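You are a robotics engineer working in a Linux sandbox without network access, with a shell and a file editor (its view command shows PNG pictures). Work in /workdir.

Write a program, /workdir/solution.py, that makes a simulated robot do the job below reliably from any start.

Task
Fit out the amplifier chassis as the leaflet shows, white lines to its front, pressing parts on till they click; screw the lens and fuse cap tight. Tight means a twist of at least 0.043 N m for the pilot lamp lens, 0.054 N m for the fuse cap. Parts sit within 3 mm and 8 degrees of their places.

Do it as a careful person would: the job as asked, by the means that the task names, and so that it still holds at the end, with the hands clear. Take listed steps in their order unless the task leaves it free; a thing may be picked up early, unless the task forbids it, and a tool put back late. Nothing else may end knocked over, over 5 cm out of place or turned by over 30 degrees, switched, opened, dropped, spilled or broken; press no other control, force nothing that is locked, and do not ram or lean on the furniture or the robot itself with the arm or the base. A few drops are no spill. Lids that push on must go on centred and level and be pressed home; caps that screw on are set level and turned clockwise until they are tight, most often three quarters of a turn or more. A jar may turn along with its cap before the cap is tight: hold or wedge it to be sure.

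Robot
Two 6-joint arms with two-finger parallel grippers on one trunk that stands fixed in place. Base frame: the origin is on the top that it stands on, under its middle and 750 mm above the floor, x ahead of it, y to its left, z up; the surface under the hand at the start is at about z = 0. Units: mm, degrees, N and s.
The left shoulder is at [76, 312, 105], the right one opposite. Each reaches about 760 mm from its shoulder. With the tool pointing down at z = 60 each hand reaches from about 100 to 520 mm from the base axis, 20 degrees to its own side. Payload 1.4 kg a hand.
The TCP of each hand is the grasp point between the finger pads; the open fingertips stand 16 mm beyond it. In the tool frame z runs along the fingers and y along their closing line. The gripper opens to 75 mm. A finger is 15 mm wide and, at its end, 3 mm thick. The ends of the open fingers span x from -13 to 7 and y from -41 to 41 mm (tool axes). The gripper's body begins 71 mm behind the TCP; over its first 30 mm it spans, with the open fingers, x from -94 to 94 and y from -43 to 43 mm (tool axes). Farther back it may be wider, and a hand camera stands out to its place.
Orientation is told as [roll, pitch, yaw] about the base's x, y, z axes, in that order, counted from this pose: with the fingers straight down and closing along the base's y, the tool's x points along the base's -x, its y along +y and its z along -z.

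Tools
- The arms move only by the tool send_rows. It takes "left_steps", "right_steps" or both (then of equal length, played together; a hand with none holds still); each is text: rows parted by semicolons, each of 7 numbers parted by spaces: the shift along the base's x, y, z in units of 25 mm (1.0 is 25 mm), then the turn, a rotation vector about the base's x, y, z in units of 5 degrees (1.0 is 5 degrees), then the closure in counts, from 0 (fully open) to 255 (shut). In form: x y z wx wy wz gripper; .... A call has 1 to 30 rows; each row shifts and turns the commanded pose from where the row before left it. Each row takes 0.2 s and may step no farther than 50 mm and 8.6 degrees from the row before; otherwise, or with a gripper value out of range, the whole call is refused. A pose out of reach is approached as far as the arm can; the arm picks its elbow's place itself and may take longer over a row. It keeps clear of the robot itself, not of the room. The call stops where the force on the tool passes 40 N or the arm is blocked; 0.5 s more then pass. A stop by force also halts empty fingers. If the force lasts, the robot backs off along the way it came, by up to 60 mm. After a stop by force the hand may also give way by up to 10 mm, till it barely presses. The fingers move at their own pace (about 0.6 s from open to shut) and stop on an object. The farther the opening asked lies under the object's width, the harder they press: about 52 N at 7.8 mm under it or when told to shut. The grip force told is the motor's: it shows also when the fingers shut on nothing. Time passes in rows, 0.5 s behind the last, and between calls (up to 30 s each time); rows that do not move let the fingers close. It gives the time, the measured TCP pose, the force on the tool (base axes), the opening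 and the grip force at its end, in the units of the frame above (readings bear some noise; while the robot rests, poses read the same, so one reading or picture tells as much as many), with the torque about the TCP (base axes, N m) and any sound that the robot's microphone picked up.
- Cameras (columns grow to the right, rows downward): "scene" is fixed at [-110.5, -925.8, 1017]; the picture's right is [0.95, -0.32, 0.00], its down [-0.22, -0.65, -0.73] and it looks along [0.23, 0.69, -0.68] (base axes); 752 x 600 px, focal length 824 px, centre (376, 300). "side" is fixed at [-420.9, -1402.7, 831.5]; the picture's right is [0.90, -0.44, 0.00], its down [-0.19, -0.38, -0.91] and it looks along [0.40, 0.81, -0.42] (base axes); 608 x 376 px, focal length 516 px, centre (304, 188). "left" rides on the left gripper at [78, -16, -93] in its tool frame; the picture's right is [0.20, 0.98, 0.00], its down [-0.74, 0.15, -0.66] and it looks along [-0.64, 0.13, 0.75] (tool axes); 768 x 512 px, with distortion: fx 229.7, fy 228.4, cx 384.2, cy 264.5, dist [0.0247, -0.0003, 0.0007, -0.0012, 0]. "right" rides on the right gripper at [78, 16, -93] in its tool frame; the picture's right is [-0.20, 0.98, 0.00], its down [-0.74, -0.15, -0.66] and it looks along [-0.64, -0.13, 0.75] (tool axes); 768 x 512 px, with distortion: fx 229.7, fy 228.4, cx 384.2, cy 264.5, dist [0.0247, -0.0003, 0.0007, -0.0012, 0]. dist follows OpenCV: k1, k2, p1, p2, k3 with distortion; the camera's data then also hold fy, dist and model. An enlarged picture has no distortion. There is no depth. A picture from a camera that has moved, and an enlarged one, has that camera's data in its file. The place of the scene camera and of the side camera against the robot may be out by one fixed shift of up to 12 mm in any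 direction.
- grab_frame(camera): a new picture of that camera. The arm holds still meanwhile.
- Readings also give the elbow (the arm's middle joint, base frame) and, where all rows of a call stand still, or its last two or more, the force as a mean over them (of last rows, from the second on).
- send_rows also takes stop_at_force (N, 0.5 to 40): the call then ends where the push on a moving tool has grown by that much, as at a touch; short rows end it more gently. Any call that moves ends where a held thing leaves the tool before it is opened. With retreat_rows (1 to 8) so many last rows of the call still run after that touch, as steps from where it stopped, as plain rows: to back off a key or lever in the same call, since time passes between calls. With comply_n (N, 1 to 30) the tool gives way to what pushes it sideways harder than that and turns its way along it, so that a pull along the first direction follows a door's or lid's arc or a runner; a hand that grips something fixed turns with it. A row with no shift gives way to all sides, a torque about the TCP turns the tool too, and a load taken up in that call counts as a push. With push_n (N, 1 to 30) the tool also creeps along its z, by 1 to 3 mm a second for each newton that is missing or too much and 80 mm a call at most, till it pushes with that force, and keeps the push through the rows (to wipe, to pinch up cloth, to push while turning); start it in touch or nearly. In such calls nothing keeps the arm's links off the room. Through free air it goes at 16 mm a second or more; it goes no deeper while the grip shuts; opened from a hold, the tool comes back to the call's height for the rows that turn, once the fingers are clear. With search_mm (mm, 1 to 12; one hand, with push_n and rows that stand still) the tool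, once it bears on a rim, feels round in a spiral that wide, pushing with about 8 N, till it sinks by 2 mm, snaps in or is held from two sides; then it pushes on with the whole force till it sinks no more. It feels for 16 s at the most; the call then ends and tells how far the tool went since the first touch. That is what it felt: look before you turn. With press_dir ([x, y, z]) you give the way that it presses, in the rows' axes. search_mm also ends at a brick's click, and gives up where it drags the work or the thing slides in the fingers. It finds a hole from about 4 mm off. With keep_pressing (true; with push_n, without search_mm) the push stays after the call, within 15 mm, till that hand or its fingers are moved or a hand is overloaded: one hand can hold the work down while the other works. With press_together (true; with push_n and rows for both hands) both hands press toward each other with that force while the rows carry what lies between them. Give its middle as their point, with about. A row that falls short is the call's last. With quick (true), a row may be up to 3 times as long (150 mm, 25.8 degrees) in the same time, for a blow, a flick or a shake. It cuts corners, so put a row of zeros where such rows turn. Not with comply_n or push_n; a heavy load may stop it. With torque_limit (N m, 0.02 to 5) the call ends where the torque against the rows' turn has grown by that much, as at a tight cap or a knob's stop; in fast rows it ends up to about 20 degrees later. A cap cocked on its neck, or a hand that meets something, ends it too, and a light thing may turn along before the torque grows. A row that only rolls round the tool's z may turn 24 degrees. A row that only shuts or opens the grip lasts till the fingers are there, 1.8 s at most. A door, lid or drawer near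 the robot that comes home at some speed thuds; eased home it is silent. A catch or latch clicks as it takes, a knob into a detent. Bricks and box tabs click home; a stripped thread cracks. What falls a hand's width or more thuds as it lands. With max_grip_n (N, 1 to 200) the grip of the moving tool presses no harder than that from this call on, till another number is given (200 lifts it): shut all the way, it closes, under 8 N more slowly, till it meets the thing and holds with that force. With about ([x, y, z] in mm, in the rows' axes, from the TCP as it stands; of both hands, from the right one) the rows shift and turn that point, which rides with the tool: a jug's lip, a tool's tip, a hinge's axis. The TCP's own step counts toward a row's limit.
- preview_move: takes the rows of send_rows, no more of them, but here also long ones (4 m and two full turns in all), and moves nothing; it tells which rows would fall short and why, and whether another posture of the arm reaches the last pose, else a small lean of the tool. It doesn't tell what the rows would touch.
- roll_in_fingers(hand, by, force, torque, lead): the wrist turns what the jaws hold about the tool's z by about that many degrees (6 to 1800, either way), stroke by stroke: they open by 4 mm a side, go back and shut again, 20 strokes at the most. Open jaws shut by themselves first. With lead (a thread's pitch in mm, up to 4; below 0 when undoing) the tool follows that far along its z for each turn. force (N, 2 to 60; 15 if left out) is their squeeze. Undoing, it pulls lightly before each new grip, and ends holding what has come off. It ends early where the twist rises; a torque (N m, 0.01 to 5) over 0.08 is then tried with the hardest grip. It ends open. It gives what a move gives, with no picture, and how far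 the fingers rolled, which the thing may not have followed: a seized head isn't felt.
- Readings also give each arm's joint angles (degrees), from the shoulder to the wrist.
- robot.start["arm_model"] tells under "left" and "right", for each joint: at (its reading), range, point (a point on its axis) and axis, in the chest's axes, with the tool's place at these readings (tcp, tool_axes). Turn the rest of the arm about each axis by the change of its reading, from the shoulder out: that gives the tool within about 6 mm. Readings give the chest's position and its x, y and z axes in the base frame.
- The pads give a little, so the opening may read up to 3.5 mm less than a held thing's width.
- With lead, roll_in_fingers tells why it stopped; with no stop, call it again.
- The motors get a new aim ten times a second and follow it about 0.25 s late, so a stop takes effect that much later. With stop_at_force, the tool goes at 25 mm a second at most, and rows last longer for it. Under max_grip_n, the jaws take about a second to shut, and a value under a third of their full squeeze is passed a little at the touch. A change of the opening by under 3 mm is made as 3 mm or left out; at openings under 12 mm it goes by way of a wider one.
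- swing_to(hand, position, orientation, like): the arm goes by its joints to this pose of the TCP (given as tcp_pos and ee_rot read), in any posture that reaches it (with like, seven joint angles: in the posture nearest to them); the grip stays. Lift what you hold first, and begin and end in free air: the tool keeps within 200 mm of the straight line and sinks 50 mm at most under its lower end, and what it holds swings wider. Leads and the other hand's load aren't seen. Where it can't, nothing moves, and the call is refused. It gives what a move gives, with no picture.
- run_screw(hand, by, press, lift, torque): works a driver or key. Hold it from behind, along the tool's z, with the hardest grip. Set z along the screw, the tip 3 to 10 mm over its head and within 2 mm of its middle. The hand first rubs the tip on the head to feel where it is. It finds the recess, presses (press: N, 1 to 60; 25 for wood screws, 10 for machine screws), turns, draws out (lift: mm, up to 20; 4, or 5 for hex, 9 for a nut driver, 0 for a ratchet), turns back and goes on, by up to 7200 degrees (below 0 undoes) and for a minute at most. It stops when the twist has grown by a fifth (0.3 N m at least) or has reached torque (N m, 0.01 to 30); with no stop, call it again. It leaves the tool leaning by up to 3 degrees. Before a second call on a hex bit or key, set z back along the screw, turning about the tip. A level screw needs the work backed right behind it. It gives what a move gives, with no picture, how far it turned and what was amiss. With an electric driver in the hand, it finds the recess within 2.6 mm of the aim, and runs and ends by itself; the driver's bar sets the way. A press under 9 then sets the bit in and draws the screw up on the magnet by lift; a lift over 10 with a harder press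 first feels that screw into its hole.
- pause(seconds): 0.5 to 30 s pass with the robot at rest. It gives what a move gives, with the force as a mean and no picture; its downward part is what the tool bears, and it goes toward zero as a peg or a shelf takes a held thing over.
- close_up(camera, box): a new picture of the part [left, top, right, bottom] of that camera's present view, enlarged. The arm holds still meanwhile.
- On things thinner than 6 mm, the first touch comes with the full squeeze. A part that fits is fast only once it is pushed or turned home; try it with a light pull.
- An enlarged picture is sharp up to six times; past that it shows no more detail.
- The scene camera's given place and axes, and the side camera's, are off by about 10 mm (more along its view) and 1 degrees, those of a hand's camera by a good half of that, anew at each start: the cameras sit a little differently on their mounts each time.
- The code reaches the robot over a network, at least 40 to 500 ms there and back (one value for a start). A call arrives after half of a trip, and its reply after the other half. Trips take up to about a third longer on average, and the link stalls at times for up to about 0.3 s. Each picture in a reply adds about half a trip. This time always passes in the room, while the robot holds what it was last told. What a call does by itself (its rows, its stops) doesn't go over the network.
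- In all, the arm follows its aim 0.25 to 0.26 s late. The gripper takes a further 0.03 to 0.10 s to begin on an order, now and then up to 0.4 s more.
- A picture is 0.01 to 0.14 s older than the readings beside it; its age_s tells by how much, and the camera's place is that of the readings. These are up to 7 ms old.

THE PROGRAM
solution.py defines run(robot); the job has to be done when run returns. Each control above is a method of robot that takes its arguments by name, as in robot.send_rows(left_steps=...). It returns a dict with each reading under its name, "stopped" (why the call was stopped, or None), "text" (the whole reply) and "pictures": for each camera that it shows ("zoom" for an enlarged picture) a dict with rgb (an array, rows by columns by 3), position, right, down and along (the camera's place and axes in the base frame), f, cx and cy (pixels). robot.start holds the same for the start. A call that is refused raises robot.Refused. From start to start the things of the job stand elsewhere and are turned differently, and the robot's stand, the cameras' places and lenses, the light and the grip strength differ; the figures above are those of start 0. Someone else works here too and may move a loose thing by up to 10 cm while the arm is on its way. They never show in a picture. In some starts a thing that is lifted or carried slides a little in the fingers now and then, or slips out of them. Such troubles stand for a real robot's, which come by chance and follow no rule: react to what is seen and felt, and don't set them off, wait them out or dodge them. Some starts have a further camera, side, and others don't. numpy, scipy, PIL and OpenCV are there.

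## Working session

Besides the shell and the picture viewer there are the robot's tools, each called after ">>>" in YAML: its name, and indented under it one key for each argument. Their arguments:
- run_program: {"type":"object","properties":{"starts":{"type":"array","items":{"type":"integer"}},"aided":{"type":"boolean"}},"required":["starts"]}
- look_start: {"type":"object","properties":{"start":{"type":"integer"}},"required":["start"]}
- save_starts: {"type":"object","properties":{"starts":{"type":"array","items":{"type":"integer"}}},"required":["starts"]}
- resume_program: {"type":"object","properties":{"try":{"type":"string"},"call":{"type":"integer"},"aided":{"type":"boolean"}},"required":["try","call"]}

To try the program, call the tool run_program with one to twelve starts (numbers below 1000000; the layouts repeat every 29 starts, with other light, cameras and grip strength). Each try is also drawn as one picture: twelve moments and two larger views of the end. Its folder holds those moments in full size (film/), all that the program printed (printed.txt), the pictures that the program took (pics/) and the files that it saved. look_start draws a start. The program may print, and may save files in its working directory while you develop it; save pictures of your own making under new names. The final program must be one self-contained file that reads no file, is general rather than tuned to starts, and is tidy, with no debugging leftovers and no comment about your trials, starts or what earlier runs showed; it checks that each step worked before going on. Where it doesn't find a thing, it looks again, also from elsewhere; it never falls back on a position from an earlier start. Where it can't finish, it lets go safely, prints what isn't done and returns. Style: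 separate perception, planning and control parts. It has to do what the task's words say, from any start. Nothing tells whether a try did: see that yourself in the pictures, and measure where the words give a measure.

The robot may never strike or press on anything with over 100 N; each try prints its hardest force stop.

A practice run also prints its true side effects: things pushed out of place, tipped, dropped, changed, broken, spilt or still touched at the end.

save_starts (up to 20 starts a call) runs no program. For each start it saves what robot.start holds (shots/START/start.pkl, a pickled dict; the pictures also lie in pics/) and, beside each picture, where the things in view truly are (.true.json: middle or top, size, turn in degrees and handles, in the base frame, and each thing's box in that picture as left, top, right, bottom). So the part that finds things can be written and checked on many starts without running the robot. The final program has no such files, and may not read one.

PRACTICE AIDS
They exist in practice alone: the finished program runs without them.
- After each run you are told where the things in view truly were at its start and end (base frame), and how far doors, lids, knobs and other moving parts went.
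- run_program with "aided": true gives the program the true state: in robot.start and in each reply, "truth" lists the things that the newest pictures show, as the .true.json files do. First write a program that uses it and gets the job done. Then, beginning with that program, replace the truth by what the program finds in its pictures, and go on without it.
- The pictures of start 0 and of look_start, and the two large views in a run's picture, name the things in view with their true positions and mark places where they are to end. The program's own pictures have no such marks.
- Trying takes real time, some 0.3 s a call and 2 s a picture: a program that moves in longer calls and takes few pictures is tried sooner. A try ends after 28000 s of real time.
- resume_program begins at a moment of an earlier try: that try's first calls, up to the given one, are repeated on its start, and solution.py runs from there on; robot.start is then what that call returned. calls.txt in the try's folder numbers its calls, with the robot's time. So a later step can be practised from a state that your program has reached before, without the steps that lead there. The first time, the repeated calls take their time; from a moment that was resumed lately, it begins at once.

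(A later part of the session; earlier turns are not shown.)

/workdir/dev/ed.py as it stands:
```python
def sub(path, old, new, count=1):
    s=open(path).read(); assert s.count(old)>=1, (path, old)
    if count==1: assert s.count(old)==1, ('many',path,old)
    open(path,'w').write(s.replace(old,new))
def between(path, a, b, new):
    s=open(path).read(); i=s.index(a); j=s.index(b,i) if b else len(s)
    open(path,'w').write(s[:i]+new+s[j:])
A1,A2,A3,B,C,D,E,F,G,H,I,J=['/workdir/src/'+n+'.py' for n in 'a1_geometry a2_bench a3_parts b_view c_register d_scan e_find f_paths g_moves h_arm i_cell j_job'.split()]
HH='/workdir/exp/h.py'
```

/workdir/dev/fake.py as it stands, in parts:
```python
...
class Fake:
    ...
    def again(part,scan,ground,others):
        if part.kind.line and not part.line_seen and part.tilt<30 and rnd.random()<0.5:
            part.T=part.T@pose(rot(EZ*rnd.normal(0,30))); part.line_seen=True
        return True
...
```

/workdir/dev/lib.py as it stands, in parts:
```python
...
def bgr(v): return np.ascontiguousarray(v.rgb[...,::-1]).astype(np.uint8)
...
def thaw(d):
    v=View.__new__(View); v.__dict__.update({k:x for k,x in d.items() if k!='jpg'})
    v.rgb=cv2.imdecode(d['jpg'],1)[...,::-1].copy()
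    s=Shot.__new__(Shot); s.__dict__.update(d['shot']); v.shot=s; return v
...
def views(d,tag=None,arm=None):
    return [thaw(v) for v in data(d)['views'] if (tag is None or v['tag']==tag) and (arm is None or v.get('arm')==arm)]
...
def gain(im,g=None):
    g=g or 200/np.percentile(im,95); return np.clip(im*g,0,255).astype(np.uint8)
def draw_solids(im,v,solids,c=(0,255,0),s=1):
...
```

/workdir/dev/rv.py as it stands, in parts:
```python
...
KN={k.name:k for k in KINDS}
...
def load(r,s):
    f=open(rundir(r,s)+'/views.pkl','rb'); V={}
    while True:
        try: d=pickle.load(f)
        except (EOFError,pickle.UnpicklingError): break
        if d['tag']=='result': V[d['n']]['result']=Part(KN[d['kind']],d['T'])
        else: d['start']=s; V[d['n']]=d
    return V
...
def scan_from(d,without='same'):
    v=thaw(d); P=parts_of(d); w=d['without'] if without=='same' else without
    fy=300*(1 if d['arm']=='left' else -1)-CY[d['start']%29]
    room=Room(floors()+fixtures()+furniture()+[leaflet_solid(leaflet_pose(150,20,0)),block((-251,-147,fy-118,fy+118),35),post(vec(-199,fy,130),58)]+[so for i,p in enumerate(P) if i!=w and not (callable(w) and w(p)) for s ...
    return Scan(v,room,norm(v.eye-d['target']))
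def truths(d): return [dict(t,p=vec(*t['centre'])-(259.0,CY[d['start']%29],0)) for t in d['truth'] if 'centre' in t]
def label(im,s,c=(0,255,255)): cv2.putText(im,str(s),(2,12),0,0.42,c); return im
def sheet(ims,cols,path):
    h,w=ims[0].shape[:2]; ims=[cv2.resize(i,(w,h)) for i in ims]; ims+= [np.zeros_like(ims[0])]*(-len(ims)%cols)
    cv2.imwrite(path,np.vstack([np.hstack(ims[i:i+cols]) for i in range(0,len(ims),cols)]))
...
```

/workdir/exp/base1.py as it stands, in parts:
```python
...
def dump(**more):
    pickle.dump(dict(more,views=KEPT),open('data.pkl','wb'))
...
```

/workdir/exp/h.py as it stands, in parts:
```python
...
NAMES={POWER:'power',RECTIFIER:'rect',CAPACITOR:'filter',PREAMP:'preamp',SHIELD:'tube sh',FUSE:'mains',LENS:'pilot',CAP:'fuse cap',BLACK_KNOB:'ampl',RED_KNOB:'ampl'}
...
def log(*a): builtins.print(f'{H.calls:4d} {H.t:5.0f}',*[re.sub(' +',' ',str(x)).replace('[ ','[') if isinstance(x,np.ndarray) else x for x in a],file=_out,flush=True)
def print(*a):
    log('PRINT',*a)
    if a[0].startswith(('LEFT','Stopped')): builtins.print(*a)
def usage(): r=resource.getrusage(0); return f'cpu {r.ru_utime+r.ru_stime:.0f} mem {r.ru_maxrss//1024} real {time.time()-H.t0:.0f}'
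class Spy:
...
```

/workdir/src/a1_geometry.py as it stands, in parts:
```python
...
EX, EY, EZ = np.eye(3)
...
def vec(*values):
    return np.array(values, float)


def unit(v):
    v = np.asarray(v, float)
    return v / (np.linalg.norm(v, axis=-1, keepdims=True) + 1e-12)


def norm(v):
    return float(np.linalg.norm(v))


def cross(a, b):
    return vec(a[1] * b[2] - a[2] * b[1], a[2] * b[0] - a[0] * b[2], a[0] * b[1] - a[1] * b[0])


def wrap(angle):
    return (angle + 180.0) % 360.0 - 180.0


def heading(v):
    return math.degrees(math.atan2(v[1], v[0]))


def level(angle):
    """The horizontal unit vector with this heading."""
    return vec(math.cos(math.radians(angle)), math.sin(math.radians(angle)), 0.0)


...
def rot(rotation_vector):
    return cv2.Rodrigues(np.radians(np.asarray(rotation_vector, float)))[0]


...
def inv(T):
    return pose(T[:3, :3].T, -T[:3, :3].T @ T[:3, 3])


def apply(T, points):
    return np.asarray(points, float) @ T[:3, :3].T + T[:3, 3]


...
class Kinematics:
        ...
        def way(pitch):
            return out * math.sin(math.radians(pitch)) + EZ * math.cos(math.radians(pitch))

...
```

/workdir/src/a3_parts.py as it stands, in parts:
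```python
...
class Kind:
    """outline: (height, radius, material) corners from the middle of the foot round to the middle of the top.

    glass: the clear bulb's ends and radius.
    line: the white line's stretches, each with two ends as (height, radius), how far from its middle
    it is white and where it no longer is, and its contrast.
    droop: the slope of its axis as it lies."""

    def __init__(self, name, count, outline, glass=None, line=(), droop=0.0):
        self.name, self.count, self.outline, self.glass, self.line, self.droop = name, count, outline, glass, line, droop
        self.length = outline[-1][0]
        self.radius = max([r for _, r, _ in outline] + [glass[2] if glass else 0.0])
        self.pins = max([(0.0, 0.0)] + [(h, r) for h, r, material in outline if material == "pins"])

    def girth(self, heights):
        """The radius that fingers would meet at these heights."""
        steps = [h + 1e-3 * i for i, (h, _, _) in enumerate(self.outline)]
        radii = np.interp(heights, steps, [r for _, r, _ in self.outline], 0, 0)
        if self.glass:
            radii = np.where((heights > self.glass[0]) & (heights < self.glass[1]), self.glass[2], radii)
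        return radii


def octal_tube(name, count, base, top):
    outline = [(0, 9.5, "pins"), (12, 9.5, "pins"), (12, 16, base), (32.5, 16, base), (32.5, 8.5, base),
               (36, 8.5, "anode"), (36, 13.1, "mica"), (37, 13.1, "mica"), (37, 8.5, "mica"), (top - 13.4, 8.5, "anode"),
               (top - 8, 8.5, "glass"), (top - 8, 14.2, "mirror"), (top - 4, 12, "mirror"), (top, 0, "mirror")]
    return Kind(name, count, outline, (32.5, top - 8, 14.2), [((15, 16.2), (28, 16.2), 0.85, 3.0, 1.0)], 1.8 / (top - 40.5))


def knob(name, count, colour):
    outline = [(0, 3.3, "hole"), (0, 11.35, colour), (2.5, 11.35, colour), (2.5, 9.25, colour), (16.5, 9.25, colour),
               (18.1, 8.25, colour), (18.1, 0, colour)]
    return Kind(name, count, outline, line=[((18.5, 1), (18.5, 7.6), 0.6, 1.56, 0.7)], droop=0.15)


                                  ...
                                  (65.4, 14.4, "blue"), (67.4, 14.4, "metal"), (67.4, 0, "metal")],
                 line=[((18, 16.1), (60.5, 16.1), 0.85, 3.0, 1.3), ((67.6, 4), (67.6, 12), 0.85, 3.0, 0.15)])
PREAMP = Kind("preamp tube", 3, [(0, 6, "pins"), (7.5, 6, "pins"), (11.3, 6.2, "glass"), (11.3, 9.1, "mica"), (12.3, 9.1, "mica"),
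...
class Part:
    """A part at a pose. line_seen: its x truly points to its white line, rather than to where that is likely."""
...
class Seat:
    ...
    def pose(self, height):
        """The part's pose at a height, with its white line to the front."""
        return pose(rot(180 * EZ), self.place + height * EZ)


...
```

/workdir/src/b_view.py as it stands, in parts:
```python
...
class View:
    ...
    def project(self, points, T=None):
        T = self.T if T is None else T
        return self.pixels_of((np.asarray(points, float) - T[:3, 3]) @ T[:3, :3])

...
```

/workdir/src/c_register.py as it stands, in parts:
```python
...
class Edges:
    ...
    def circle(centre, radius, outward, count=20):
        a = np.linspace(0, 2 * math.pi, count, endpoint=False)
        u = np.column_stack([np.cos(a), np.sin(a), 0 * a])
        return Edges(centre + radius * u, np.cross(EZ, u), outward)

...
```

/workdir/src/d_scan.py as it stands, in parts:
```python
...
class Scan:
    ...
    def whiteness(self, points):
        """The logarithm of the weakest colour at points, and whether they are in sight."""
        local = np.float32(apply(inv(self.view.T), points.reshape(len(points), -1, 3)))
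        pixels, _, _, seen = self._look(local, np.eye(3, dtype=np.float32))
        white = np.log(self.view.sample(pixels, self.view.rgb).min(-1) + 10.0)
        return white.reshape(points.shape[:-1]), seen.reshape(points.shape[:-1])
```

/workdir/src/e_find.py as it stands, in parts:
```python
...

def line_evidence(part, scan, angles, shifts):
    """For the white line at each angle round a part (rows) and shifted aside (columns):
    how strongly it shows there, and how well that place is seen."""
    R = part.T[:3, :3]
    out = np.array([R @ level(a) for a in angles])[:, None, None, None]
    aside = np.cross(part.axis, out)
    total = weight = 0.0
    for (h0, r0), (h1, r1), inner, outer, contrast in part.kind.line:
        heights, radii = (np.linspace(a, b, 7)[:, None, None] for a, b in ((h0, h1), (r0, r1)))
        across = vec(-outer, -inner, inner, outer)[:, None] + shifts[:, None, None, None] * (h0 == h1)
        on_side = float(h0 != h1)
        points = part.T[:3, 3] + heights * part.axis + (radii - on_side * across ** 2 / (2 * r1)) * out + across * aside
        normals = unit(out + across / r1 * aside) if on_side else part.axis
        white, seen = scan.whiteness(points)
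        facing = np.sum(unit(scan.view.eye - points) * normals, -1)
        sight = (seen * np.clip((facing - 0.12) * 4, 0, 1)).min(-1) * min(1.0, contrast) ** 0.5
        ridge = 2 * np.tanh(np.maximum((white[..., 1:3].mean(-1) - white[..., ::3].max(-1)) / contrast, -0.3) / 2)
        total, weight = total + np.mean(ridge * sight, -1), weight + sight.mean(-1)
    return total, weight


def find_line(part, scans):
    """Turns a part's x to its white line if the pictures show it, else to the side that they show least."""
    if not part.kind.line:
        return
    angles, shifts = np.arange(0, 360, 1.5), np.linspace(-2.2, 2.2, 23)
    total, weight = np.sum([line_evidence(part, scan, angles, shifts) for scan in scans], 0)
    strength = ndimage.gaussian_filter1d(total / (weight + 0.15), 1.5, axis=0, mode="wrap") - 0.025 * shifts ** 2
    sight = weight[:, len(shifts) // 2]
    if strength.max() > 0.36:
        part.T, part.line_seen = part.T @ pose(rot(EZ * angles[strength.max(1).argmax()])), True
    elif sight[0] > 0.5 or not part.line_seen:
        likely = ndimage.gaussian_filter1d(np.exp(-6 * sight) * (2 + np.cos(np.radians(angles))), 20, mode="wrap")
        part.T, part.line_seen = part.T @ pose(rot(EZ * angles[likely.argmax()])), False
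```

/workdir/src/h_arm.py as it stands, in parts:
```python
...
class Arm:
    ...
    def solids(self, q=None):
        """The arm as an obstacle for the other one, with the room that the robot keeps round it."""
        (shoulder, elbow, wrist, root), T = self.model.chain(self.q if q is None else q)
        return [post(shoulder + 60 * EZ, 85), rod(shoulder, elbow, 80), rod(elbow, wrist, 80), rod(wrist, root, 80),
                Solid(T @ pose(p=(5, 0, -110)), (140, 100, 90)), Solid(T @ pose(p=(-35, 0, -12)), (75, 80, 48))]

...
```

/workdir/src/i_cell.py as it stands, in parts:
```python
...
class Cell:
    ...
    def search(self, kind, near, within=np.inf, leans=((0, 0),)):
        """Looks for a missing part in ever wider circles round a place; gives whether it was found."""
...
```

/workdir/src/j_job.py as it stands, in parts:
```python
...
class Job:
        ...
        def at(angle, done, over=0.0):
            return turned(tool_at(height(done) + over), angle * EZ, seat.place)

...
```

View /workdir/v/a.png

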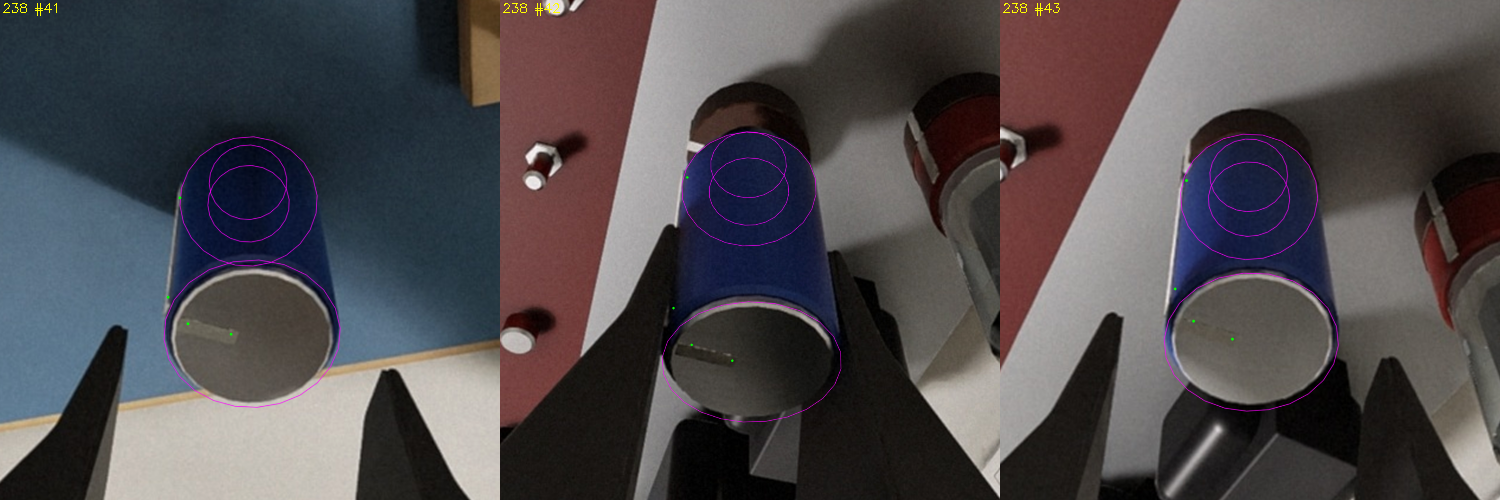

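```bash
cd /workdir && cat > dev/t87.py <<'EOF'
exec(open('/workdir/dev/rv.py').read())
import glob
out=[]
for path in sorted(glob.glob('/workdir/runs/0[23][0-9]_start*/views.pkl')):
    r,s=int(path.split('/')[-2][:3]),int(path.split('/')[-2].split('start')[1])
    if r<27 or r==28: continue
    V=load(r,s)
    for n,d in V.items():
        p=d.get('result')
        if p is None or not p.kind.line or p.tilt>25: continue
        ts=[t for t in truths(d) if t['name'].startswith(NAMES[p.kind]) and norm(t['p']-p.middle)<6 and t['tilt']<25]
        if not ts: continue
        d=dict(d,truth=[]); out.append((r,s,n,p.kind.name,p.T,ts[0]['yaw']-90,d))
pickle.dump(out,open('/tmp/lines.pkl','wb')); print(len(out))
EOF
timeout 550 python dev/t87.py; ls -la /tmp/lines.pkl; cat src/d_scan.py | sed -n 1,201p
```

```text
1350
-rw-r--r-- 1 agent agent 138467627 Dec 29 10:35 /tmp/lines.pkl


# ======================================================================================
# Perception: how well a part in a given pose explains a picture
# ======================================================================================

# Mean and spread of warmth (log red/blue), greenness and log brightness; then the share of
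# places where what lies behind or round it shows instead.
COLOURS = {
    "mat": ((-0.33, 0.04, 4.3), (0.09, 0.04, 0.7), 0), "table": ((0.16, 0.03, 4.8), (0.11, 0.04, 0.65), 0),
    "wood": ((0.62, 0.08, 4.4), (0.2, 0.05, 0.7), 0), "strip": ((0.9, -0.4, 3.8), (0.3, 0.15, 0.6), 0),
    "steel": ((0.05, 0.02, 4.6), (0.13, 0.04, 0.65), 0.3), "metal": ((0.1, 0.02, 4.9), (0.12, 0.04, 0.5), 0.1),
    "black": ((0.12, 0.02, 3.4), (0.11, 0.05, 0.4), 0.03), "hole": ((0.0, 0.02, 3.1), (0.2, 0.05, 0.5), 0.2),
    "anode": ((0.06, 0.02, 4.3), (0.11, 0.04, 0.4), 0.05), "mica": ((0.12, 0.02, 4.8), (0.13, 0.04, 0.45), 0.2),
    "mirror": ((0.1, 0.02, 4.3), (0.25, 0.05, 0.7), 0.4), "pins": ((0.1, 0.02, 4.2), (0.15, 0.05, 0.6), 0.4),
    "red": ((1.25, -0.55, 3.9), (0.3, 0.16, 0.5), 0.02), "blue": ((-1.05, -0.2, 4.1), (0.3, 0.1, 0.55), 0.02),
    "amber": ((1.35, 0.08, 4.3), (0.35, 0.12, 0.5), 0.02), "cream": ((0.27, 0.04, 4.9), (0.12, 0.04, 0.5), 0.05),
    "glass": ((0.08, 0.02, 4.6), (0.15, 0.04, 0.5), 0.4)}
MATERIALS = list(COLOURS)


class Probes:
    """Points on a kind of part, in axes that turn with the viewer: x toward it, z along the part.

    Patches tell the colour that is to be expected, edges a line along their tangent. Their weights,
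    area and length as seen, are tabled by the angle between the part's axis and the viewer."""

    STEP = 5.0

    def __init__(self, kind):
        self.heights = np.array([0.0] + [h + 1e-3 * i for i, (h, _, _) in enumerate(kind.outline)])
        self.radii = np.array([0.0] + [r for _, r, _ in kind.outline])
        angles = np.radians(np.arange(0, 181, self.STEP))
        self.ways = np.column_stack([np.sin(angles), 0 * angles, np.cos(angles)])
        patches, edges = [], []
        corners = [(0.0, 0.0, None)] + kind.outline
        for (h0, r0, _), (h1, r1, material) in zip(corners[:-1], corners[1:]):
            length = math.hypot(h1 - h0, r1 - r0)
            count = math.ceil(length / 7)
            for t in (np.arange(count) + 0.5) / count:
                h, r = h0 + t * (h1 - h0), r0 + t * (r1 - r0)
                for u in map(level, range(18, 360, 36)):
                    normal = (u * (h1 - h0) - EZ * (r1 - r0)) / length
                    patches.append((r * u + h * EZ, normal, 0.63 * r * length / count, MATERIALS.index(material)))
            edges += self._sides(h0, r0, h1, r1, 1.0, {"pins": (1, 0.5, 0), "glass": ()}.get(material, (1,)))
            if r1 > 0 and material not in ("pins", "glass") and length > 1.5:
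                edges += self._rim(h1, r1, 1.0)
        if kind.glass:
            low, high, r = kind.glass
            edges += self._sides(low, r, high, r, 0.6, (1,)) + self._rim(low, r, 0.4)
        points, normals, areas, materials = map(np.array, zip(*patches))
        weights = np.maximum(self.ways @ normals.T, 0) * areas * self._visible(points)
        used = weights.max(0) > 1
        self.patches, self.patch_weights, self.materials = self._padded(points[used]), weights[:, used].astype(np.float32), materials[used]
        points, tangents, lengths = map(np.array, zip(*edges))
        weights = np.sqrt(1.0001 - (self.ways @ tangents.T) ** 2) * lengths * self._visible(points)
        self.edges, self.edge_weights, self.tangents = self._padded(points), weights.astype(np.float32), tangents.astype(np.float32)

    @staticmethod
    def _padded(points):
        return np.column_stack([points, np.ones(len(points))]).astype(np.float32)

    @staticmethod
    def _rim(h, r, strength):
        count = 8 if r < 7 else 14
        return [(r * u + h * EZ, cross(EZ, u), strength * 2 * math.pi * r / count) for u in map(level, np.arange(count) * 360 / count)]

    @staticmethod
    def _sides(h0, r0, h1, r1, strength, shares):
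        if h1 - h0 < 2 or r0 - r1 > h1 - h0:
            return []
        count = math.ceil((h1 - h0) / 6)
        outs = {(math.sqrt(1 - s * s), sign * s, 0) for s in shares for sign in (1, -1)}
        return [((r0 + t * (r1 - r0)) * vec(*u) + (h0 + t * (h1 - h0)) * EZ, unit((r1 - r0) * vec(*u) + (h1 - h0) * EZ), strength * (h1 - h0) / count)
                for t in (np.arange(count) + 0.5) / count for u in sorted(outs)]

    def _visible(self, points):
        steps = np.geomspace(0.6, 90, 50)[:, None, None]
        seen = []
        for way in self.ways:
            p = points + steps * way
            seen.append(np.all(np.hypot(p[..., 0], p[..., 1]) > np.interp(p[..., 2], self.heights, self.radii, -1, -1) - 0.3, 0))
        return np.array(seen)


probes_of = functools.lru_cache(maxsize=None)(Probes)


def thin_edges(view):
    """One pixel wide edges, as the cosine and sine of twice their direction, fading where they are weak."""
    smooth = np.log(view.blurred(1.1) + 14.0)
    gx, gy = (cv2.Sobel(smooth, -1, dx, 1 - dx, scale=0.125) for dx in (1, 0))
    mean = np.full((1, 3), 1 / 3, np.float32)
    a, b = cv2.transform(gy * gy - gx * gx, mean), cv2.transform(-2 * gx * gy, mean)
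    power = np.hypot(a, b) + 1e-9
    nx, ny = cv2.polarToCart(None, cv2.phase(-a, -b) / 2)
    x, y = np.meshgrid(np.arange(view.width, dtype=np.float32), np.arange(view.height, dtype=np.float32))
    beside = np.maximum(*[cv2.remap(power, x + s * nx, y + s * ny, cv2.INTER_LINEAR) for s in (1, -1)])
    strength = (power > beside) * np.clip(np.log(power / 0.012 ** 2) / 3.2, 0, 1) / power
    return a * strength, b * strength


class Scan:
    """A picture made ready for finding parts at about a distance, against the room that is known."""

    CELL = 4
    BLURS = (2.4, 1.0, 0.4)

    def __init__(self, view, room, distance):
        self.view, self.scale = view, view.f[0] / distance
        self.size = (view.width // self.CELL, view.height // self.CELL)
        grid = (np.stack(np.meshgrid(*map(np.arange, self.size)), -1).reshape(-1, 2) + 0.5) * self.CELL
        solid, depth = (a.reshape(self.size[::-1]) for a in room.cast(view.eye, view.rays(grid)))
        self.behind = np.array([MATERIALS.index(s.material) if s.material in COLOURS else -1 for s in room.solids])[solid]
        self.depth = depth.astype(np.float32)
        self.free = np.pad(np.ones(np.subtract(self.size[::-1], 2), np.float32), 1)
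        self.cover(view.hand, 0.8)
        self.colour_maps = self._colour_maps()
        self.edge_maps = self._edge_maps()

    def cover(self, balls, spare=0.0):
        """Leaves out what these balls (x, y, z, radius) hide."""
        view = self.view
        c = apply(inv(view.T), balls[:, :3])
        for centre, ahead, radius in zip(view.pixels_of(c), c, balls[:, 3]):
            if ahead[2] > 0.5 * norm(ahead) > radius:
                size = (radius + spare) * view.f[0] * norm(ahead) / ahead[2] ** 2
                cv2.circle(self.free, tuple(int(v) for v in centre / self.CELL), round(size / self.CELL), 0, -1)

    def _colour_maps(self):
        """For each material, how much better it explains each place than the room behind does."""
        r, g, b = np.log(cv2.resize(self.view.rgb, self.size, interpolation=cv2.INTER_AREA).astype(np.float32) + 8).transpose(2, 0, 1)
        colour = np.stack([r - b, g - (r + b) / 2, (r + g + b) / 3], -1)
        mat = (self.behind == 0) & (self.free > 0) & (colour[..., 0] < -0.12)
        if mat.sum() > 500:
            colour[..., :2] -= np.clip(np.median(colour[mat], 0) - COLOURS["mat"][0], -0.12, 0.12)[:2]
        odds = np.array([(1 + np.sum(((colour - np.float32(mean)) / np.float32(spread)) ** 2, -1) / 5) ** -4 / np.prod(spread)
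                         for mean, spread, _ in COLOURS.values()])
        room = np.take_along_axis(odds, np.maximum(self.behind, 0)[None], 0)[0]
        room = np.where(self.behind < 0, 0.5 * odds[MATERIALS.index("table")] + 0.3 * odds[MATERIALS.index("black")] + 6, room) + 0.5
        shares = np.float32([share for _, _, share in COLOURS.values()])[:, None, None]
        return (np.clip(np.log((1 - shares) * (odds + 0.5) / room + shares), -2.5, 2.5) * self.free).astype(np.float32).reshape(-1, self.size[0])

    def _edge_maps(self):
        free = cv2.resize(self.free, (self.view.width, self.view.height))
        a, b = thin_edges(self.view)
        thin, maps = cv2.merge([a * free, b * free]), []
        for blur in self.BLURS:
            sigma = max(0.9, blur * self.scale)
            shrink = 2 ** int(min(2, math.log2(max(1, sigma / 1.2))))
            small = cv2.resize(thin, None, fx=1 / shrink, fy=1 / shrink, interpolation=cv2.INTER_AREA)
            field = cv2.GaussianBlur(small, (0, 0), sigma / shrink) * (2.5 * sigma)
            field /= np.maximum(1, np.hypot(field[..., :1], field[..., 1:]) ** 0.7)
            maps.append((shrink, field))
        return maps

    def _look(self, points, frames, slack=6.0):
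        """The pixels of probes, their own directions, and whether nothing known hides them by more than slack."""
        c = points @ frames
        n = c[..., :2] / np.maximum(c[..., 2:], 5)
        pixels = n * np.float32(self.view.f) + np.float32(self.view.centre)
        cells = np.clip(pixels / self.CELL - 0.5, 0, np.float32(self.size) - 1)
        reach = c[..., 2] * np.sqrt(1 + n[..., 0] ** 2 + n[..., 1] ** 2)
        seen = cv2.remap(self.free, cells, None, cv2.INTER_NEAREST) * (cv2.remap(self.depth, cells, None, cv2.INTER_NEAREST) > reach - slack)
        return pixels, cells, n, seen

    def worth(self, spots):
        """How well the picture shows what is round each spot; zero if it does not."""
        seen = self.whiteness(spots[:, None] + 25 * np.array([EX, -EX, EY, -EY, 0 * EX]))[1]
        return seen[:, 4] * seen.mean(1) ** 3 * unit(self.view.eye - spots)[:, 2] / np.linalg.norm(self.view.eye - spots, axis=1)

    def evidence(self, kind, middles, axes, sharpness):
        """For many poses of a part: how much the picture speaks for each, and the share of its surface
        and the length of its edges that are in sight."""
        probes, view = probes_of(kind), self.view
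        toward = unit(view.eye - middles)
        row = np.rint(np.degrees(np.arccos(np.clip(np.sum(axes * toward, 1), -1, 1))) / probes.STEP).astype(int)
        side = unit(np.cross(axes, toward + 1e-6 * EX))
        frames = np.float32(np.stack([np.cross(side, axes), side, axes, middles - axes * kind.length / 2 - view.eye], 1) @ view.T[:3, :3])
        slack = min(6.0, 0.7 * kind.radius)
        _, cells, _, seen = self._look(probes.patches, frames, slack)
        cells[..., 1] += probes.materials * self.size[1]
        weights = probes.patch_weights[row]
        colours = np.sum(cv2.remap(self.colour_maps, cells, None, cv2.INTER_LINEAR) * seen * weights, 1)
        shown = np.sum(seen * weights, 1) / weights.sum(1)
        pixels, _, n, seen = self._look(probes.edges, frames, slack)
        t = probes.tangents @ frames[:, :3]
        dx, dy = t[..., 0] - n[..., 0] * t[..., 2], t[..., 1] - n[..., 1] * t[..., 2]
        shrink, field = self.edge_maps[sharpness]
        found = cv2.remap(field, pixels / shrink - 0.5, None, cv2.INTER_LINEAR)
        along = (found[..., 0] * (dx * dx - dy * dy) + found[..., 1] * 2 * dx * dy) / (dx * dx + dy * dy + 1e-6)
        lengths = seen * probes.edge_weights[row]
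        lines = np.sum((along - (0.3, 0.22, 0.15)[sharpness]) * lengths, 1)
        return lines + (0.08, 0.06, 0.03)[sharpness] * max(1.0, 9 / kind.radius) * colours, shown, lengths.sum(1)

    def whiteness(self, points):
        """The logarithm of the weakest colour at points, and whether they are in sight."""
        local = np.float32(apply(inv(self.view.T), points.reshape(len(points), -1, 3)))
        pixels, _, _, seen = self._look(local, np.eye(3, dtype=np.float32))
        white = np.log(self.view.sample(pixels, self.view.rgb).min(-1) + 10.0)
        return white.reshape(points.shape[:-1]), seen.reshape(points.shape[:-1])
```

```bash
cd /workdir && cat > dev/t88.py <<'EOF'
exec(open('/workdir/dev/rv.py').read())
L=pickle.load(open('/tmp/lines.pkl','rb')); rows=[]
for r,s,n,name,T,true,d in L:
    kind=KN[name]; p=Part(kind,T.copy()); scan=scan_from(d); v=scan.view
    find_line(p,[scan]); way=unit(v.eye-p.at(20 if kind.length>30 else 18))
    held=norm(apply(inv(v.tool),p.middle)[:2])<14 and abs(apply(inv(v.tool),p.middle)[2])<50 and v.gap<2*kind.radius+1
    rows.append((r,s,n,name,held,p.line_seen,wrap(heading(p.T[:3,0])-true),wrap(true-heading(way)),math.degrees(math.asin(way[2])),wrap(heading(p.T[:3,0])-heading(way)),wrap(heading(T[:3,0])-true)))
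pickle.dump(rows,open('/tmp/rows.pkl','wb'))
EOF
cat > dev/t89.py <<'EOF'
import pickle,numpy as np
rows=pickle.load(open('/tmp/rows.pkl','rb'))
for name in('power tube','rectifier','capacitor'):
  for held in(0,1):
    print(name,'held' if held else 'free')
    for a,b in((0,20),(20,40),(40,55),(55,70),(70,80),(80,90),(90,110),(110,181)):
        R=[r for r in rows if r[3]==name and r[4]==held and a<=abs(r[7])<b]; S=[r for r in R if r[5]]
        if R:
            e=np.array([r[6]*np.sign(r[7]) for r in S] or [0]); print(f'   az {a}-{b} n{len(R)} seen{len(S)} mean{e.mean():.1f} sd{e.std():.1f} worst',np.round(sorted(e,key=lambda x:-abs(x))[:4]).astype(int))
for name in('black knob','red knob'):
  for held in(0,1):
    R=[r for r in rows if r[3]==name and r[4]==held]; e=np.array([r[6] for r in R if r[5]]); print(name,held,len(R),len(e),f'sd{e.std():.1f}',np.round(sorted(e,key=lambda x:-abs(x))[:10]).astype(int))
EOF
timeout 570 python dev/t88.py && python dev/t89.py
```

```text
power tube free
   az 0-20 n80 seen80 mean0.2 sd0.6 worst [3 2 1 1]
   az 20-40 n69 seen69 mean0.4 sd0.6 worst [2 2 2 2]
   az 40-55 n38 seen24 mean1.0 sd0.8 worst [2 2 2 2]
   az 55-70 n26 seen0 mean0.0 sd0.0 worst [0]
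   az 70-80 n9 seen0 mean0.0 sd0.0 worst [0]
   az 80-90 n4 seen0 mean0.0 sd0.0 worst [0]
   az 90-110 n9 seen0 mean0.0 sd0.0 worst [0]
   az 110-181 n39 seen0 mean0.0 sd0.0 worst [0]
power tube held
   az 0-20 n42 seen42 mean0.3 sd0.9 worst [3 2 2 2]
   az 20-40 n33 seen28 mean0.4 sd0.8 worst [2 2 2 1]
   az 40-55 n19 seen13 mean0.7 sd2.0 worst [ 7  2  1 -1]
   az 55-70 n10 seen0 mean0.0 sd0.0 worst [0]
   az 70-80 n3 seen0 mean0.0 sd0.0 worst [0]
   az 80-90 n3 seen0 mean0.0 sd0.0 worst [0]
   az 90-110 n11 seen0 mean0.0 sd0.0 worst [0]
   az 110-181 n7 seen0 mean0.0 sd0.0 worst [0]
rectifier free
   az 0-20 n37 seen37 mean0.3 sd0.6 worst [2 1 1 1]
   az 20-40 n44 seen43 mean0.6 sd0.8 worst [3 2 2 2]
   az 40-55 n20 seen15 mean1.0 sd0.7 worst [3 1 1 1]
   az 55-70 n12 seen0 mean0.0 sd0.0 worst [0]
   az 70-80 n7 seen0 mean0.0 sd0.0 worst [0]
   az 80-90 n5 seen0 mean0.0 sd0.0 worst [0]
   az 90-110 n9 seen0 mean0.0 sd0.0 worst [0]
   az 110-181 n23 seen0 mean0.0 sd0.0 worst [0]
rectifier held
   az 0-20 n18 seen18 mean0.3 sd0.5 worst [2 1 1 1]
   az 20-40 n19 seen16 mean0.7 sd1.1 worst [2 2 2 2]
   az 40-55 n13 seen8 mean-0.1 sd0.8 worst [ 1 -1  1 -1]
   az 55-70 n5 seen0 mean0.0 sd0.0 worst [0]
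   az 70-80 n4 seen0 mean0.0 sd0.0 worst [0]
   az 80-90 n7 seen0 mean0.0 sd0.0 worst [0]
   az 90-110 n9 seen0 mean0.0 sd0.0 worst [0]
   az 110-181 n3 seen0 mean0.0 sd0.0 worst [0]
capacitor free
   az 0-20 n7 seen7 mean0.4 sd1.2 worst [ 2  2 -1  1]
   az 20-40 n77 seen73 mean0.6 sd1.0 worst [ 2 -2  2  2]
   az 40-55 n5 seen4 mean2.0 sd1.4 worst [4 2 1 1]
   az 55-70 n3 seen1 mean2.9 sd0.0 worst [3]
   az 70-80 n4 seen1 mean0.9 sd0.0 worst [1]
   az 80-90 n9 seen2 mean3.5 sd1.9 worst [5 2]
   az 90-110 n4 seen0 mean0.0 sd0.0 worst [0]
   az 110-181 n16 seen10 mean-0.4 sd3.7 worst [-9  4 -3  3]
capacitor held
   az 0-20 n4 seen4 mean-0.1 sd0.8 worst [-1  1  0  0]
   az 20-40 n55 seen55 mean1.3 sd1.1 worst [4 4 4 3]
   az 40-55 n3 seen1 mean2.8 sd0.0 worst [3]
   az 55-70 n5 seen4 mean-0.2 sd3.7 worst [-7  3  2  1]
   az 70-80 n2 seen2 mean1.0 sd1.0 worst [2 0]
   az 80-90 n7 seen0 mean0.0 sd0.0 worst [0]
   az 90-110 n6 seen1 mean2.2 sd0.0 worst [2]
   az 110-181 n6 seen0 mean0.0 sd0.0 worst [0]
black knob 0 220 220 sd1.1 [ 3  2 -2 -2  2 -2 -2  2 -2 -2]
black knob 1 150 148 sd1.8 [-6 -6 -5 -5 -5 -4  4  4 -4  4]
red knob 0 84 80 sd1.1 [ 2 -2 -2  2  2 -2 -2 -2 -2 -2]
red knob 1 46 46 sd1.8 [-5  4  4  4 -4 -3 -3 -3 -3 -2]
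```

```bash
cd /workdir && cat > dev/t90.py <<'EOF'
import pickle,numpy as np,re,glob
rows={(r[0],r[1],r[2]):r for r in pickle.load(open('/tmp/rows.pkl','rb'))}
# in-hand looks that were followed by a fit
res={}
for path in sorted(glob.glob('/workdir/runs/0[23][0-9]_start*/log.txt')):
    r,s=int(path.split('/')[-2][:3]),int(path.split('/')[-2].split('start')[1])
    if r<27 or r==28: continue
    last=None;again=None
    for l in open(path):
        m=re.search(r'(again|inhand|inplace) #(\d+)',l)
        if not m: continue
        k=(r,s,int(m[2]))
        if m[1]=='again': again=rows.get(k)
        if m[1]=='inhand': last=rows.get(k)
        if m[1]=='inplace' and last and k in rows and again:
            t=re.search(r' l(-?\d+)\?? .*dl(-?\d+)',l)
            if t: res.setdefault(last[3],[]).append((round(last[7]),last[5],round(last[10]),(int(t[1])-int(t[2]))%360-180,round(again[10]),again[5],s))
            last=None
for name,R in res.items():
    print(name,len(R))
    e=np.array([x[3] for x in R if x[1]]); print('   seen in hand',len(e),'final sd',e.std().round(1),sorted(e.tolist(),key=lambda v:-abs(v))[:6])
    print('   unseen (az, inhand err, final, again err, again seen):',[(x[0],x[2],x[3],x[4],int(x[5])) for x in R if not x[1]])
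EOF
python dev/t90.py
```

```text
power tube 69
   seen in hand 54 final sd 0.8 [-2, 2, -2, -2, -2, -2]
   unseen (az, inhand err, final, again err, again seen): [(-61, 2, -2, 2, 0), (70, -3, 2, -1, 0), (-60, 0, -1, 0, 0), (117, 1, -2, 1, 0), (-54, -1, 1, -1, 0), (-53, 0, 0, 0, 0), (-55, 0, -1, 1, 0), (-109, -2, 1, -2, 0), (-55, 0, 1, -1, 0), (-57, 1, -1, 0, 0), (-61, 1, 0, 0, 0), (-62, 0, 0, 0, 0), (100, -2, 2, -1, 0), (82, -2, 1, -1, 0), (-54, -1, 1, -2, 1)]
rectifier 33
   seen in hand 28 final sd 0.8 [-2, 2, -2, -1, -1, -1]
   unseen (az, inhand err, final, again err, again seen): [(68, -1, 1, 0, 0), (92, 1, -1, 0, 0), (68, -1, 1, -1, 0), (136, 1, 0, 0, 0), (-54, -1, 2, -1, 1)]
capacitor 33
   seen in hand 26 final sd 2.3 [11, 3, -2, 2, 2, -2]
   unseen (az, inhand err, final, again err, again seen): [(124, 2, -3, 3, 1), (83, -1, 1, 0, 0), (82, -2, 2, -1, 0), (135, 2, -2, 1, 1), (69, -3, 3, -2, 0), (84, 0, 0, 0, 0), (155, 3, -3, 3, 1)]
red knob 32
   seen in hand 32 final sd 1.6 [4, 4, 3, -3, -2, 2]
   unseen (az, inhand err, final, again err, again seen): []
black knob 80
   seen in hand 80 final sd 1.7 [-6, 4, 3, -3, 3, -3]
   unseen (az, inhand err, final, again err, again seen): []
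```

```bash
cd /workdir && cat > dev/t91.py <<'EOF'
exec(open('/workdir/dev/rv.py').read())
L=pickle.load(open('/tmp/lines.pkl','rb')); rows=pickle.load(open('/tmp/rows.pkl','rb')); R={}
for (r,s,n,name,T,true,d),row in zip(L,rows):
    if row[4] and d['without'] is not None:
        nm,T0,seen,_=d['parts'][d['without']]
        if seen: R.setdefault(name.split()[-1],[]).append((wrap(heading(T0[:3,0])-true),row[10],row[7],r,s,n))
for k,v in R.items():
    a=np.array(v); print(k,len(a),'prior sd',a[:,0].std().round(1),np.sort(np.abs(a[:,0]))[-8:].round(),'post sd',a[:,1].std().round(1),np.sort(np.abs(a[:,1]))[-8:].round())
a=np.array(R['knob']); print(a[np.argsort(-np.abs(a[:,1]))[:10]].round().astype(int))
for lo in range(-180,180,30):
    b=a[(a[:,2]>=lo)&(a[:,2]<lo+30)]
    if len(b): print(lo,len(b),b[:,1].mean().round(1),b[:,1].std().round(1))
EOF
timeout 570 python dev/t91.py
```

```text
tube 94 prior sd 1.0 [2. 2. 2. 2. 2. 2. 3. 3.] post sd 1.0 [2. 2. 2. 2. 2. 2. 3. 3.]
rectifier 48 prior sd 1.0 [1. 2. 2. 2. 2. 2. 2. 3.] post sd 0.9 [1. 1. 2. 2. 2. 2. 2. 2.]
capacitor 55 prior sd 1.5 [2. 2. 2. 2. 2. 3. 3. 5.] post sd 33.7 [  4.  11.  62.  63.  68. 121. 127. 142.]
knob 191 prior sd 3.3 [ 7.  9. 13. 13. 14. 14. 15. 21.] post sd 5.3 [ 6.  6.  6.  7. 16. 18. 20. 62.]
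[[ -2 -62 163  27 164 108]
 [  1 -20 -66  27 164 101]
 [  0 -18 134  27 164  98]
 [  7 -16 114  29 189 126]
 [ -1  -7  67  27 164 105]
 [ -2  -6  85  29 191  99]
 [ -3  -6 -68  31 255 119]
 [ -2   6  73  31 232 105]
 [ -2   4 128  31 238  88]
 [  0   4 101  30 214  89]]
-180 3 -1.2 1.7
-150 3 0.2 1.4
-120 9 0.6 1.8
-90 34 -0.5 4.0
-60 13 0.2 1.1
-30 17 0.4 1.2
0 1 0.0 0.0
30 15 -0.4 1.4
60 44 -0.5 2.2
90 30 -0.4 3.3
120 17 -1.1 4.8
150 5 -11.8 25.2
```

```bash
cd /workdir && cat > dev/t86.py <<'EOF'
exec(open('/workdir/dev/rv.py').read())
ims=[]
for a in sys.argv[1:]:
    r,s,n=map(int,a.split(':')); d=load(r,s)[n]; v=thaw(d); im=gain(bgr(v)); p=d['result']; c=v.project(p.at(0.75*p.kind.length)[None])[0]
    S=4; im=cv2.resize(im,None,fx=S,fy=S,interpolation=cv2.INTER_CUBIC)
    draw_solids(im,v,p.solids(),(255,0,255),S)
    for (h0,r0),(h1,r1),*_ in p.kind.line:
        for q in v.project(apply(p.T,np.array([(r0,0,h0),(r1,0,h1)]))): cv2.circle(im,tuple((q*S).astype(int)),3,(0,255,0),-1)
    w=int(S*0.75*p.kind.length*v.f[0]/norm(v.eye-p.middle))+40
    ims.append(label(cv2.resize(cv2.getRectSubPix(im,(2*w,2*w),tuple(c*S)),(400,400)),a))
sheet(ims,min(3,len(ims)),'v/a.png')
EOF
python dev/t86.py 29:191:99 31:255:119 31:232:105 31:238:88 30:214:89 29:189:126 && echo ok
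```

```text
ok
```

View /workdir/v/a.png

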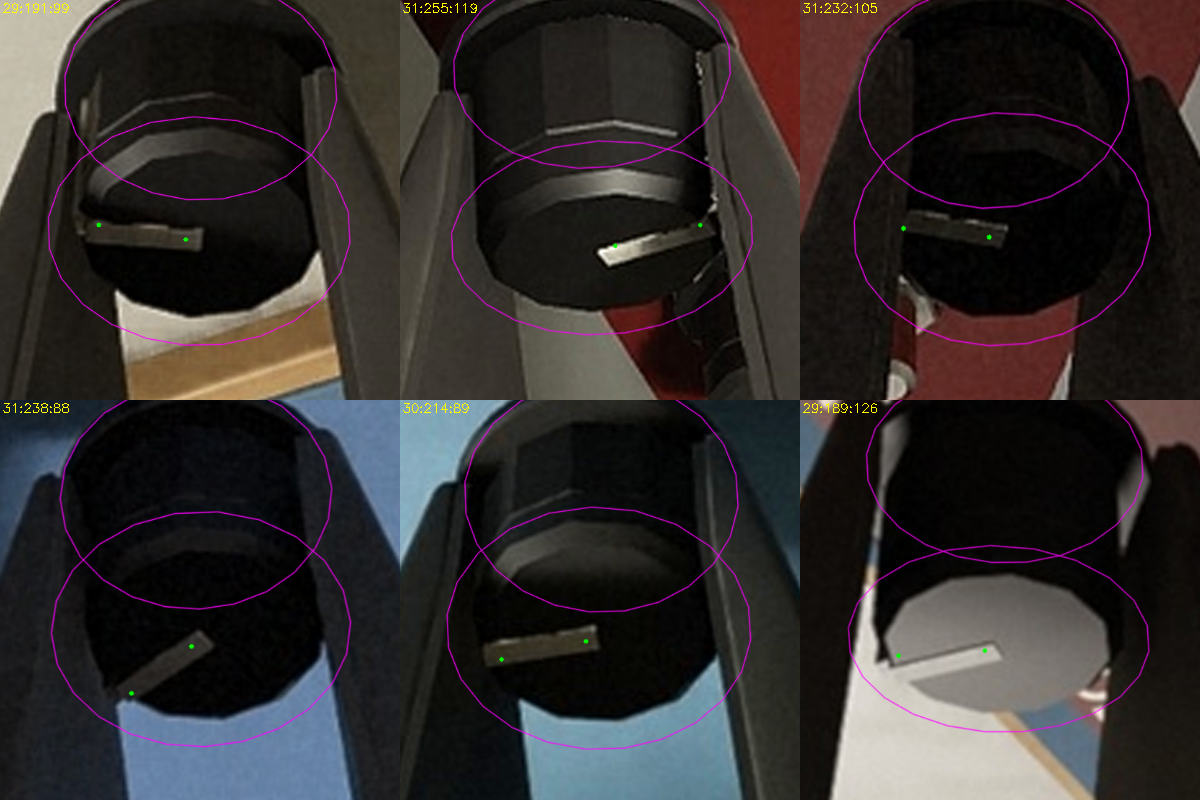

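```bash
cd /workdir && grep -n "\.line\b" src/*.py | cut -c1-150; cat > /tmp/e.py <<'EOF'
exec(open('/workdir/dev/ed.py').read())
sub(A3,"""    line: the white line's stretches, each with two ends as (height, radius), how far from its middle
    it is white and where it no longer is, and its contrast.""","""    line: the white line's two ends as (height, radius), how far from its middle it is white and where
    it no longer is, and its contrast.""")
sub(A3,"glass=None, line=(), droop","glass=None, line=None, droop")
sub(A3,"[((15, 16.2), (28, 16.2), 0.85, 3.0, 1.0)]","((15, 16.2), (28, 16.2), 0.85, 3.0, 1.0)")
sub(A3,"line=[((18.5, 1), (18.5, 7.6), 0.6, 1.56, 0.7)]","line=((18.5, 1), (18.5, 7.6), 0.6, 1.56, 0.7)")
sub(A3,"line=[((18, 16.1), (60.5, 16.1), 0.85, 3.0, 1.3), ((67.6, 4), (67.6, 12), 0.85, 3.0, 0.15)])","line=((18, 16.1), (60.5, 16.1), 0.85, 3.0, 1.3))")
between(E,"def line_evidence",None,'''def line_evidence(part, scan, angles, shifts):
    """For the white line at each angle round a part (rows) and shifted aside (columns):
    how strongly it shows there, and how well that place is seen. Near the part's outline it counts as unseen."""
    (h0, r0), (h1, r1), inner, outer, contrast = part.kind.line
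    out = np.array([part.T[:3, :3] @ level(a) for a in angles])[:, None, None, None]
    aside, on_side = np.cross(part.axis, out), h0 != h1
    heights, radii = (np.linspace(a, b, 7)[:, None, None] for a, b in ((h0, h1), (r0, r1)))
    across = vec(-outer, -inner, inner, outer)[:, None] + shifts[:, None, None, None] * (not on_side)
    points = part.T[:3, 3] + heights * part.axis + (radii - on_side * across ** 2 / (2 * r1)) * out + across * aside
    white, seen = scan.whiteness(points)
    toward = unit(scan.view.eye - points)
    facing = np.sum(toward * (unit(out + across / r1 * aside) if on_side else part.axis), -1)
    if on_side:
        seen = seen * np.clip((np.sum(toward * out, -1) / np.sqrt(1.001 - (toward @ part.axis) ** 2) - 0.42) * 8, 0, 1)
    sight = (seen * np.clip((facing - 0.12) * 4, 0, 1)).min(-1) * min(1.0, contrast) ** 0.5
    ridge = 2 * np.tanh(np.maximum((white[..., 1:3].mean(-1) - white[..., ::3].max(-1)) / contrast, -0.3) / 2)
    return np.mean(ridge * sight, -1), sight.mean(-1)


def bar_turn(part, scans, shift):
    """For a white bar on a part's top, about along its x and shifted aside: the turn that best fits its long edges."""
    (height, near), (_, far), *_ = part.kind.line
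    turns, along, across = np.arange(-10, 10.1, 0.5), np.linspace(-3, 3, 19)[:, None, None], np.arange(-1.8, 1.85, 0.1)[:, None]
    points = np.array([vec((near + far) / 2, shift, height) + along * level(turn) + across * level(turn + 90) for turn in turns])
    sharpness = np.zeros(len(turns))
    for scan in scans:
        white, seen = scan.whiteness(apply(part.T, points.reshape(-1, 3)).reshape(points.shape))
        sharpness += np.sum(np.mean(np.diff(white) * seen.min((0, 2))[:, None], 1) ** 2, 1)
    return turns[np.argmax(ndimage.gaussian_filter1d(sharpness, 2) - 1e-9 * turns ** 2)]


def find_line(part, scans):
    """Turns a part's x to its white line if the pictures show it, else to the side that they show least."""
    if not part.kind.line:
        return
    angles, shifts = np.arange(0, 360, 1.5), np.linspace(-2.2, 2.2, 23)
    total, weight = np.sum([line_evidence(part, scan, angles, shifts) for scan in scans], 0)
    strength = ndimage.gaussian_filter1d(total / (weight + 0.15), 1.5, axis=0, mode="wrap") - 0.025 * shifts ** 2
    sight = weight[:, weight.shape[1] // 2]
    if strength.max() > 0.36:
        row, column = np.unravel_index(strength.argmax(), strength.shape)
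        part.T, part.line_seen = part.T @ pose(rot(EZ * angles[row])), True
        if not part.kind.pins[0]:
            part.T = part.T @ pose(rot(EZ * bar_turn(part, scans, shifts[column])))
    elif sight[0] > 0.5 or not part.line_seen:
        likely = ndimage.gaussian_filter1d(np.exp(-6 * sight) * (2 + np.cos(np.radians(angles))), 20, mode="wrap")
        part.T, part.line_seen = part.T @ pose(rot(EZ * angles[likely.argmax()])), False
''')
EOF
python /tmp/e.py; timeout 570 python dev/t88.py && python dev/t89.py | grep -A9 "^capacitor\|knob"
```

```text
src/a3_parts.py:18:        self.name, self.count, self.outline, self.glass, self.line, self.droop = name, count, outline, glass, line, droop
src/c_register.py:46:        return Edges.line(corners, outward, spacing)
src/c_register.py:338:    edges = Edges.joined([Edges.line(outline, BRIGHTER, 11) for outline in outlines])
src/c_register.py:366:    fingers = [Edges.line(outline[::-side], BRIGHTER, 0.7) for outline, side in zip(outlines, (1, -1))]
src/e_find.py:261:    for (h0, r0), (h1, r1), inner, outer, contrast in part.kind.line:
src/e_find.py:277:    if not part.kind.line:
src/g_moves.py:97:        if not (self.seated and self.part.kind.line):
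src/g_moves.py:166:        elif self.kind.pins[0] and self.kind.line:
src/g_moves.py:240:        turns = np.where(SPINS == 0, 0.0, np.inf if self.kind.line else 0.0)
src/g_moves.py:252:        if not self.kind.line:
src/j_job.py:83:        if move.seated and part.kind.line and not part.line_seen:
src/j_job.py:285:            if part.kind.line and not part.line_seen:
capacitor free
   az 0-20 n7 seen7 mean0.4 sd1.2 worst [ 2  2 -1  1]
   az 20-40 n77 seen77 mean0.4 sd1.1 worst [ 4  2  2 -2]
   az 40-55 n5 seen4 mean1.4 sd0.5 worst [2 2 1 1]
   az 55-70 n3 seen0 mean0.0 sd0.0 worst [0]
   az 70-80 n4 seen0 mean0.0 sd0.0 worst [0]
   az 80-90 n9 seen0 mean0.0 sd0.0 worst [0]
   az 90-110 n4 seen0 mean0.0 sd0.0 worst [0]
   az 110-181 n16 seen0 mean0.0 sd0.0 worst [0]
capacitor held
   az 0-20 n4 seen2 mean-0.1 sd1.2 worst [-1  1]
   az 20-40 n55 seen52 mean1.2 sd1.1 worst [4 4 3 3]
   az 40-55 n3 seen0 mean0.0 sd0.0 worst [0]
   az 55-70 n5 seen0 mean0.0 sd0.0 worst [0]
   az 70-80 n2 seen0 mean0.0 sd0.0 worst [0]
   az 80-90 n7 seen0 mean0.0 sd0.0 worst [0]
   az 90-110 n6 seen0 mean0.0 sd0.0 worst [0]
   az 110-181 n6 seen0 mean0.0 sd0.0 worst [0]
black knob 0 220 220 sd0.7 [-3 -2 -2  2 -2  2 -2 -2 -2 -2]
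black knob 1 150 148 sd1.2 [ 4 -4 -4  3  3 -3 -3  2 -2  2]
red knob 0 84 80 sd0.6 [-2 -2 -1  1 -1 -1 -1 -1  1 -1]
red knob 1 46 46 sd1.3 [-4 -3 -3  3 -2 -2  2  2  2 -1]
```

```bash
cd /workdir && cat > dev/t92.py <<'EOF'
exec(open('/workdir/dev/rv.py').read())
L=pickle.load(open('/tmp/lines.pkl','rb')); rows=pickle.load(open('/tmp/rows.pkl','rb'))
for (r,s,n,name,T,true,d),row in zip(L,rows):
    if not row[5] and (abs(row[7])<42 or 'knob' in name):
        p=Part(KN[name],T.copy()); p.T=p.T@pose(rot(EZ*wrap(true-heading(T[:3,0])))); p.line_seen=True; scan=scan_from(d)
        t,w=line_evidence(p,scan,np.arange(-6,7,1.5),np.linspace(-2.2,2.2,23)); find_line(p,[scan])
        print(f'{r}:{s}:{n}',name,'held' if row[4] else 'free',f'az{row[7]:.0f} el{row[8]:.0f}','kept' if p.line_seen else 'LOST',f'strength {(t/(w+0.15)).max():.2f} sight {w[4,w.shape[1]//2]:.2f}')
EOF
timeout 570 python dev/t92.py
```

```text
27:148:40 capacitor held az-28 el77 kept strength 0.00 sight 0.00
27:152:32 capacitor held az5 el83 kept strength 0.00 sight 0.00
27:155:20 power tube held az-21 el75 kept strength 0.00 sight 0.00
27:159:31 capacitor held az21 el77 kept strength 0.04 sight 0.04
27:164:22 power tube held az-37 el83 kept strength 0.00 sight 0.00
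29:179:28 power tube free az-42 el79 kept strength 0.00 sight 0.00
29:179:39 rectifier held az29 el73 kept strength 0.11 sight 0.05
29:183:34 rectifier free az36 el70 kept strength 0.38 sight 0.16
29:189:126 black knob held az114 el38 LOST strength 0.38 sight 0.72
29:189:127 black knob held az114 el38 LOST strength 0.38 sight 0.72
29:191:24 power tube held az34 el78 kept strength 0.00 sight 0.00
30:206:44 capacitor held az-24 el80 kept strength 0.00 sight 0.00
30:210:37 capacitor held az-1 el80 kept strength 0.00 sight 0.00
30:213:27 power tube held az-42 el75 kept strength 0.00 sight 0.00
30:214:27 rectifier held az34 el83 kept strength 0.00 sight 0.00
30:214:28 rectifier held az34 el83 kept strength 0.00 sight 0.00
30:225:25 power tube held az-22 el79 kept strength 0.00 sight 0.00
31:238:100 red knob free az-24 el43 kept strength 0.00 sight 0.00
31:238:102 red knob free az-26 el44 kept strength 0.00 sight 0.00
31:257:37 power tube held az34 el72 kept strength 0.00 sight 0.00
31:259:83 red knob free az-102 el67 kept strength 0.00 sight 0.00
31:259:85 red knob free az-103 el68 kept strength 0.00 sight 0.00
31:260:28 rectifier held az-40 el66 kept strength 0.00 sight 0.00
```

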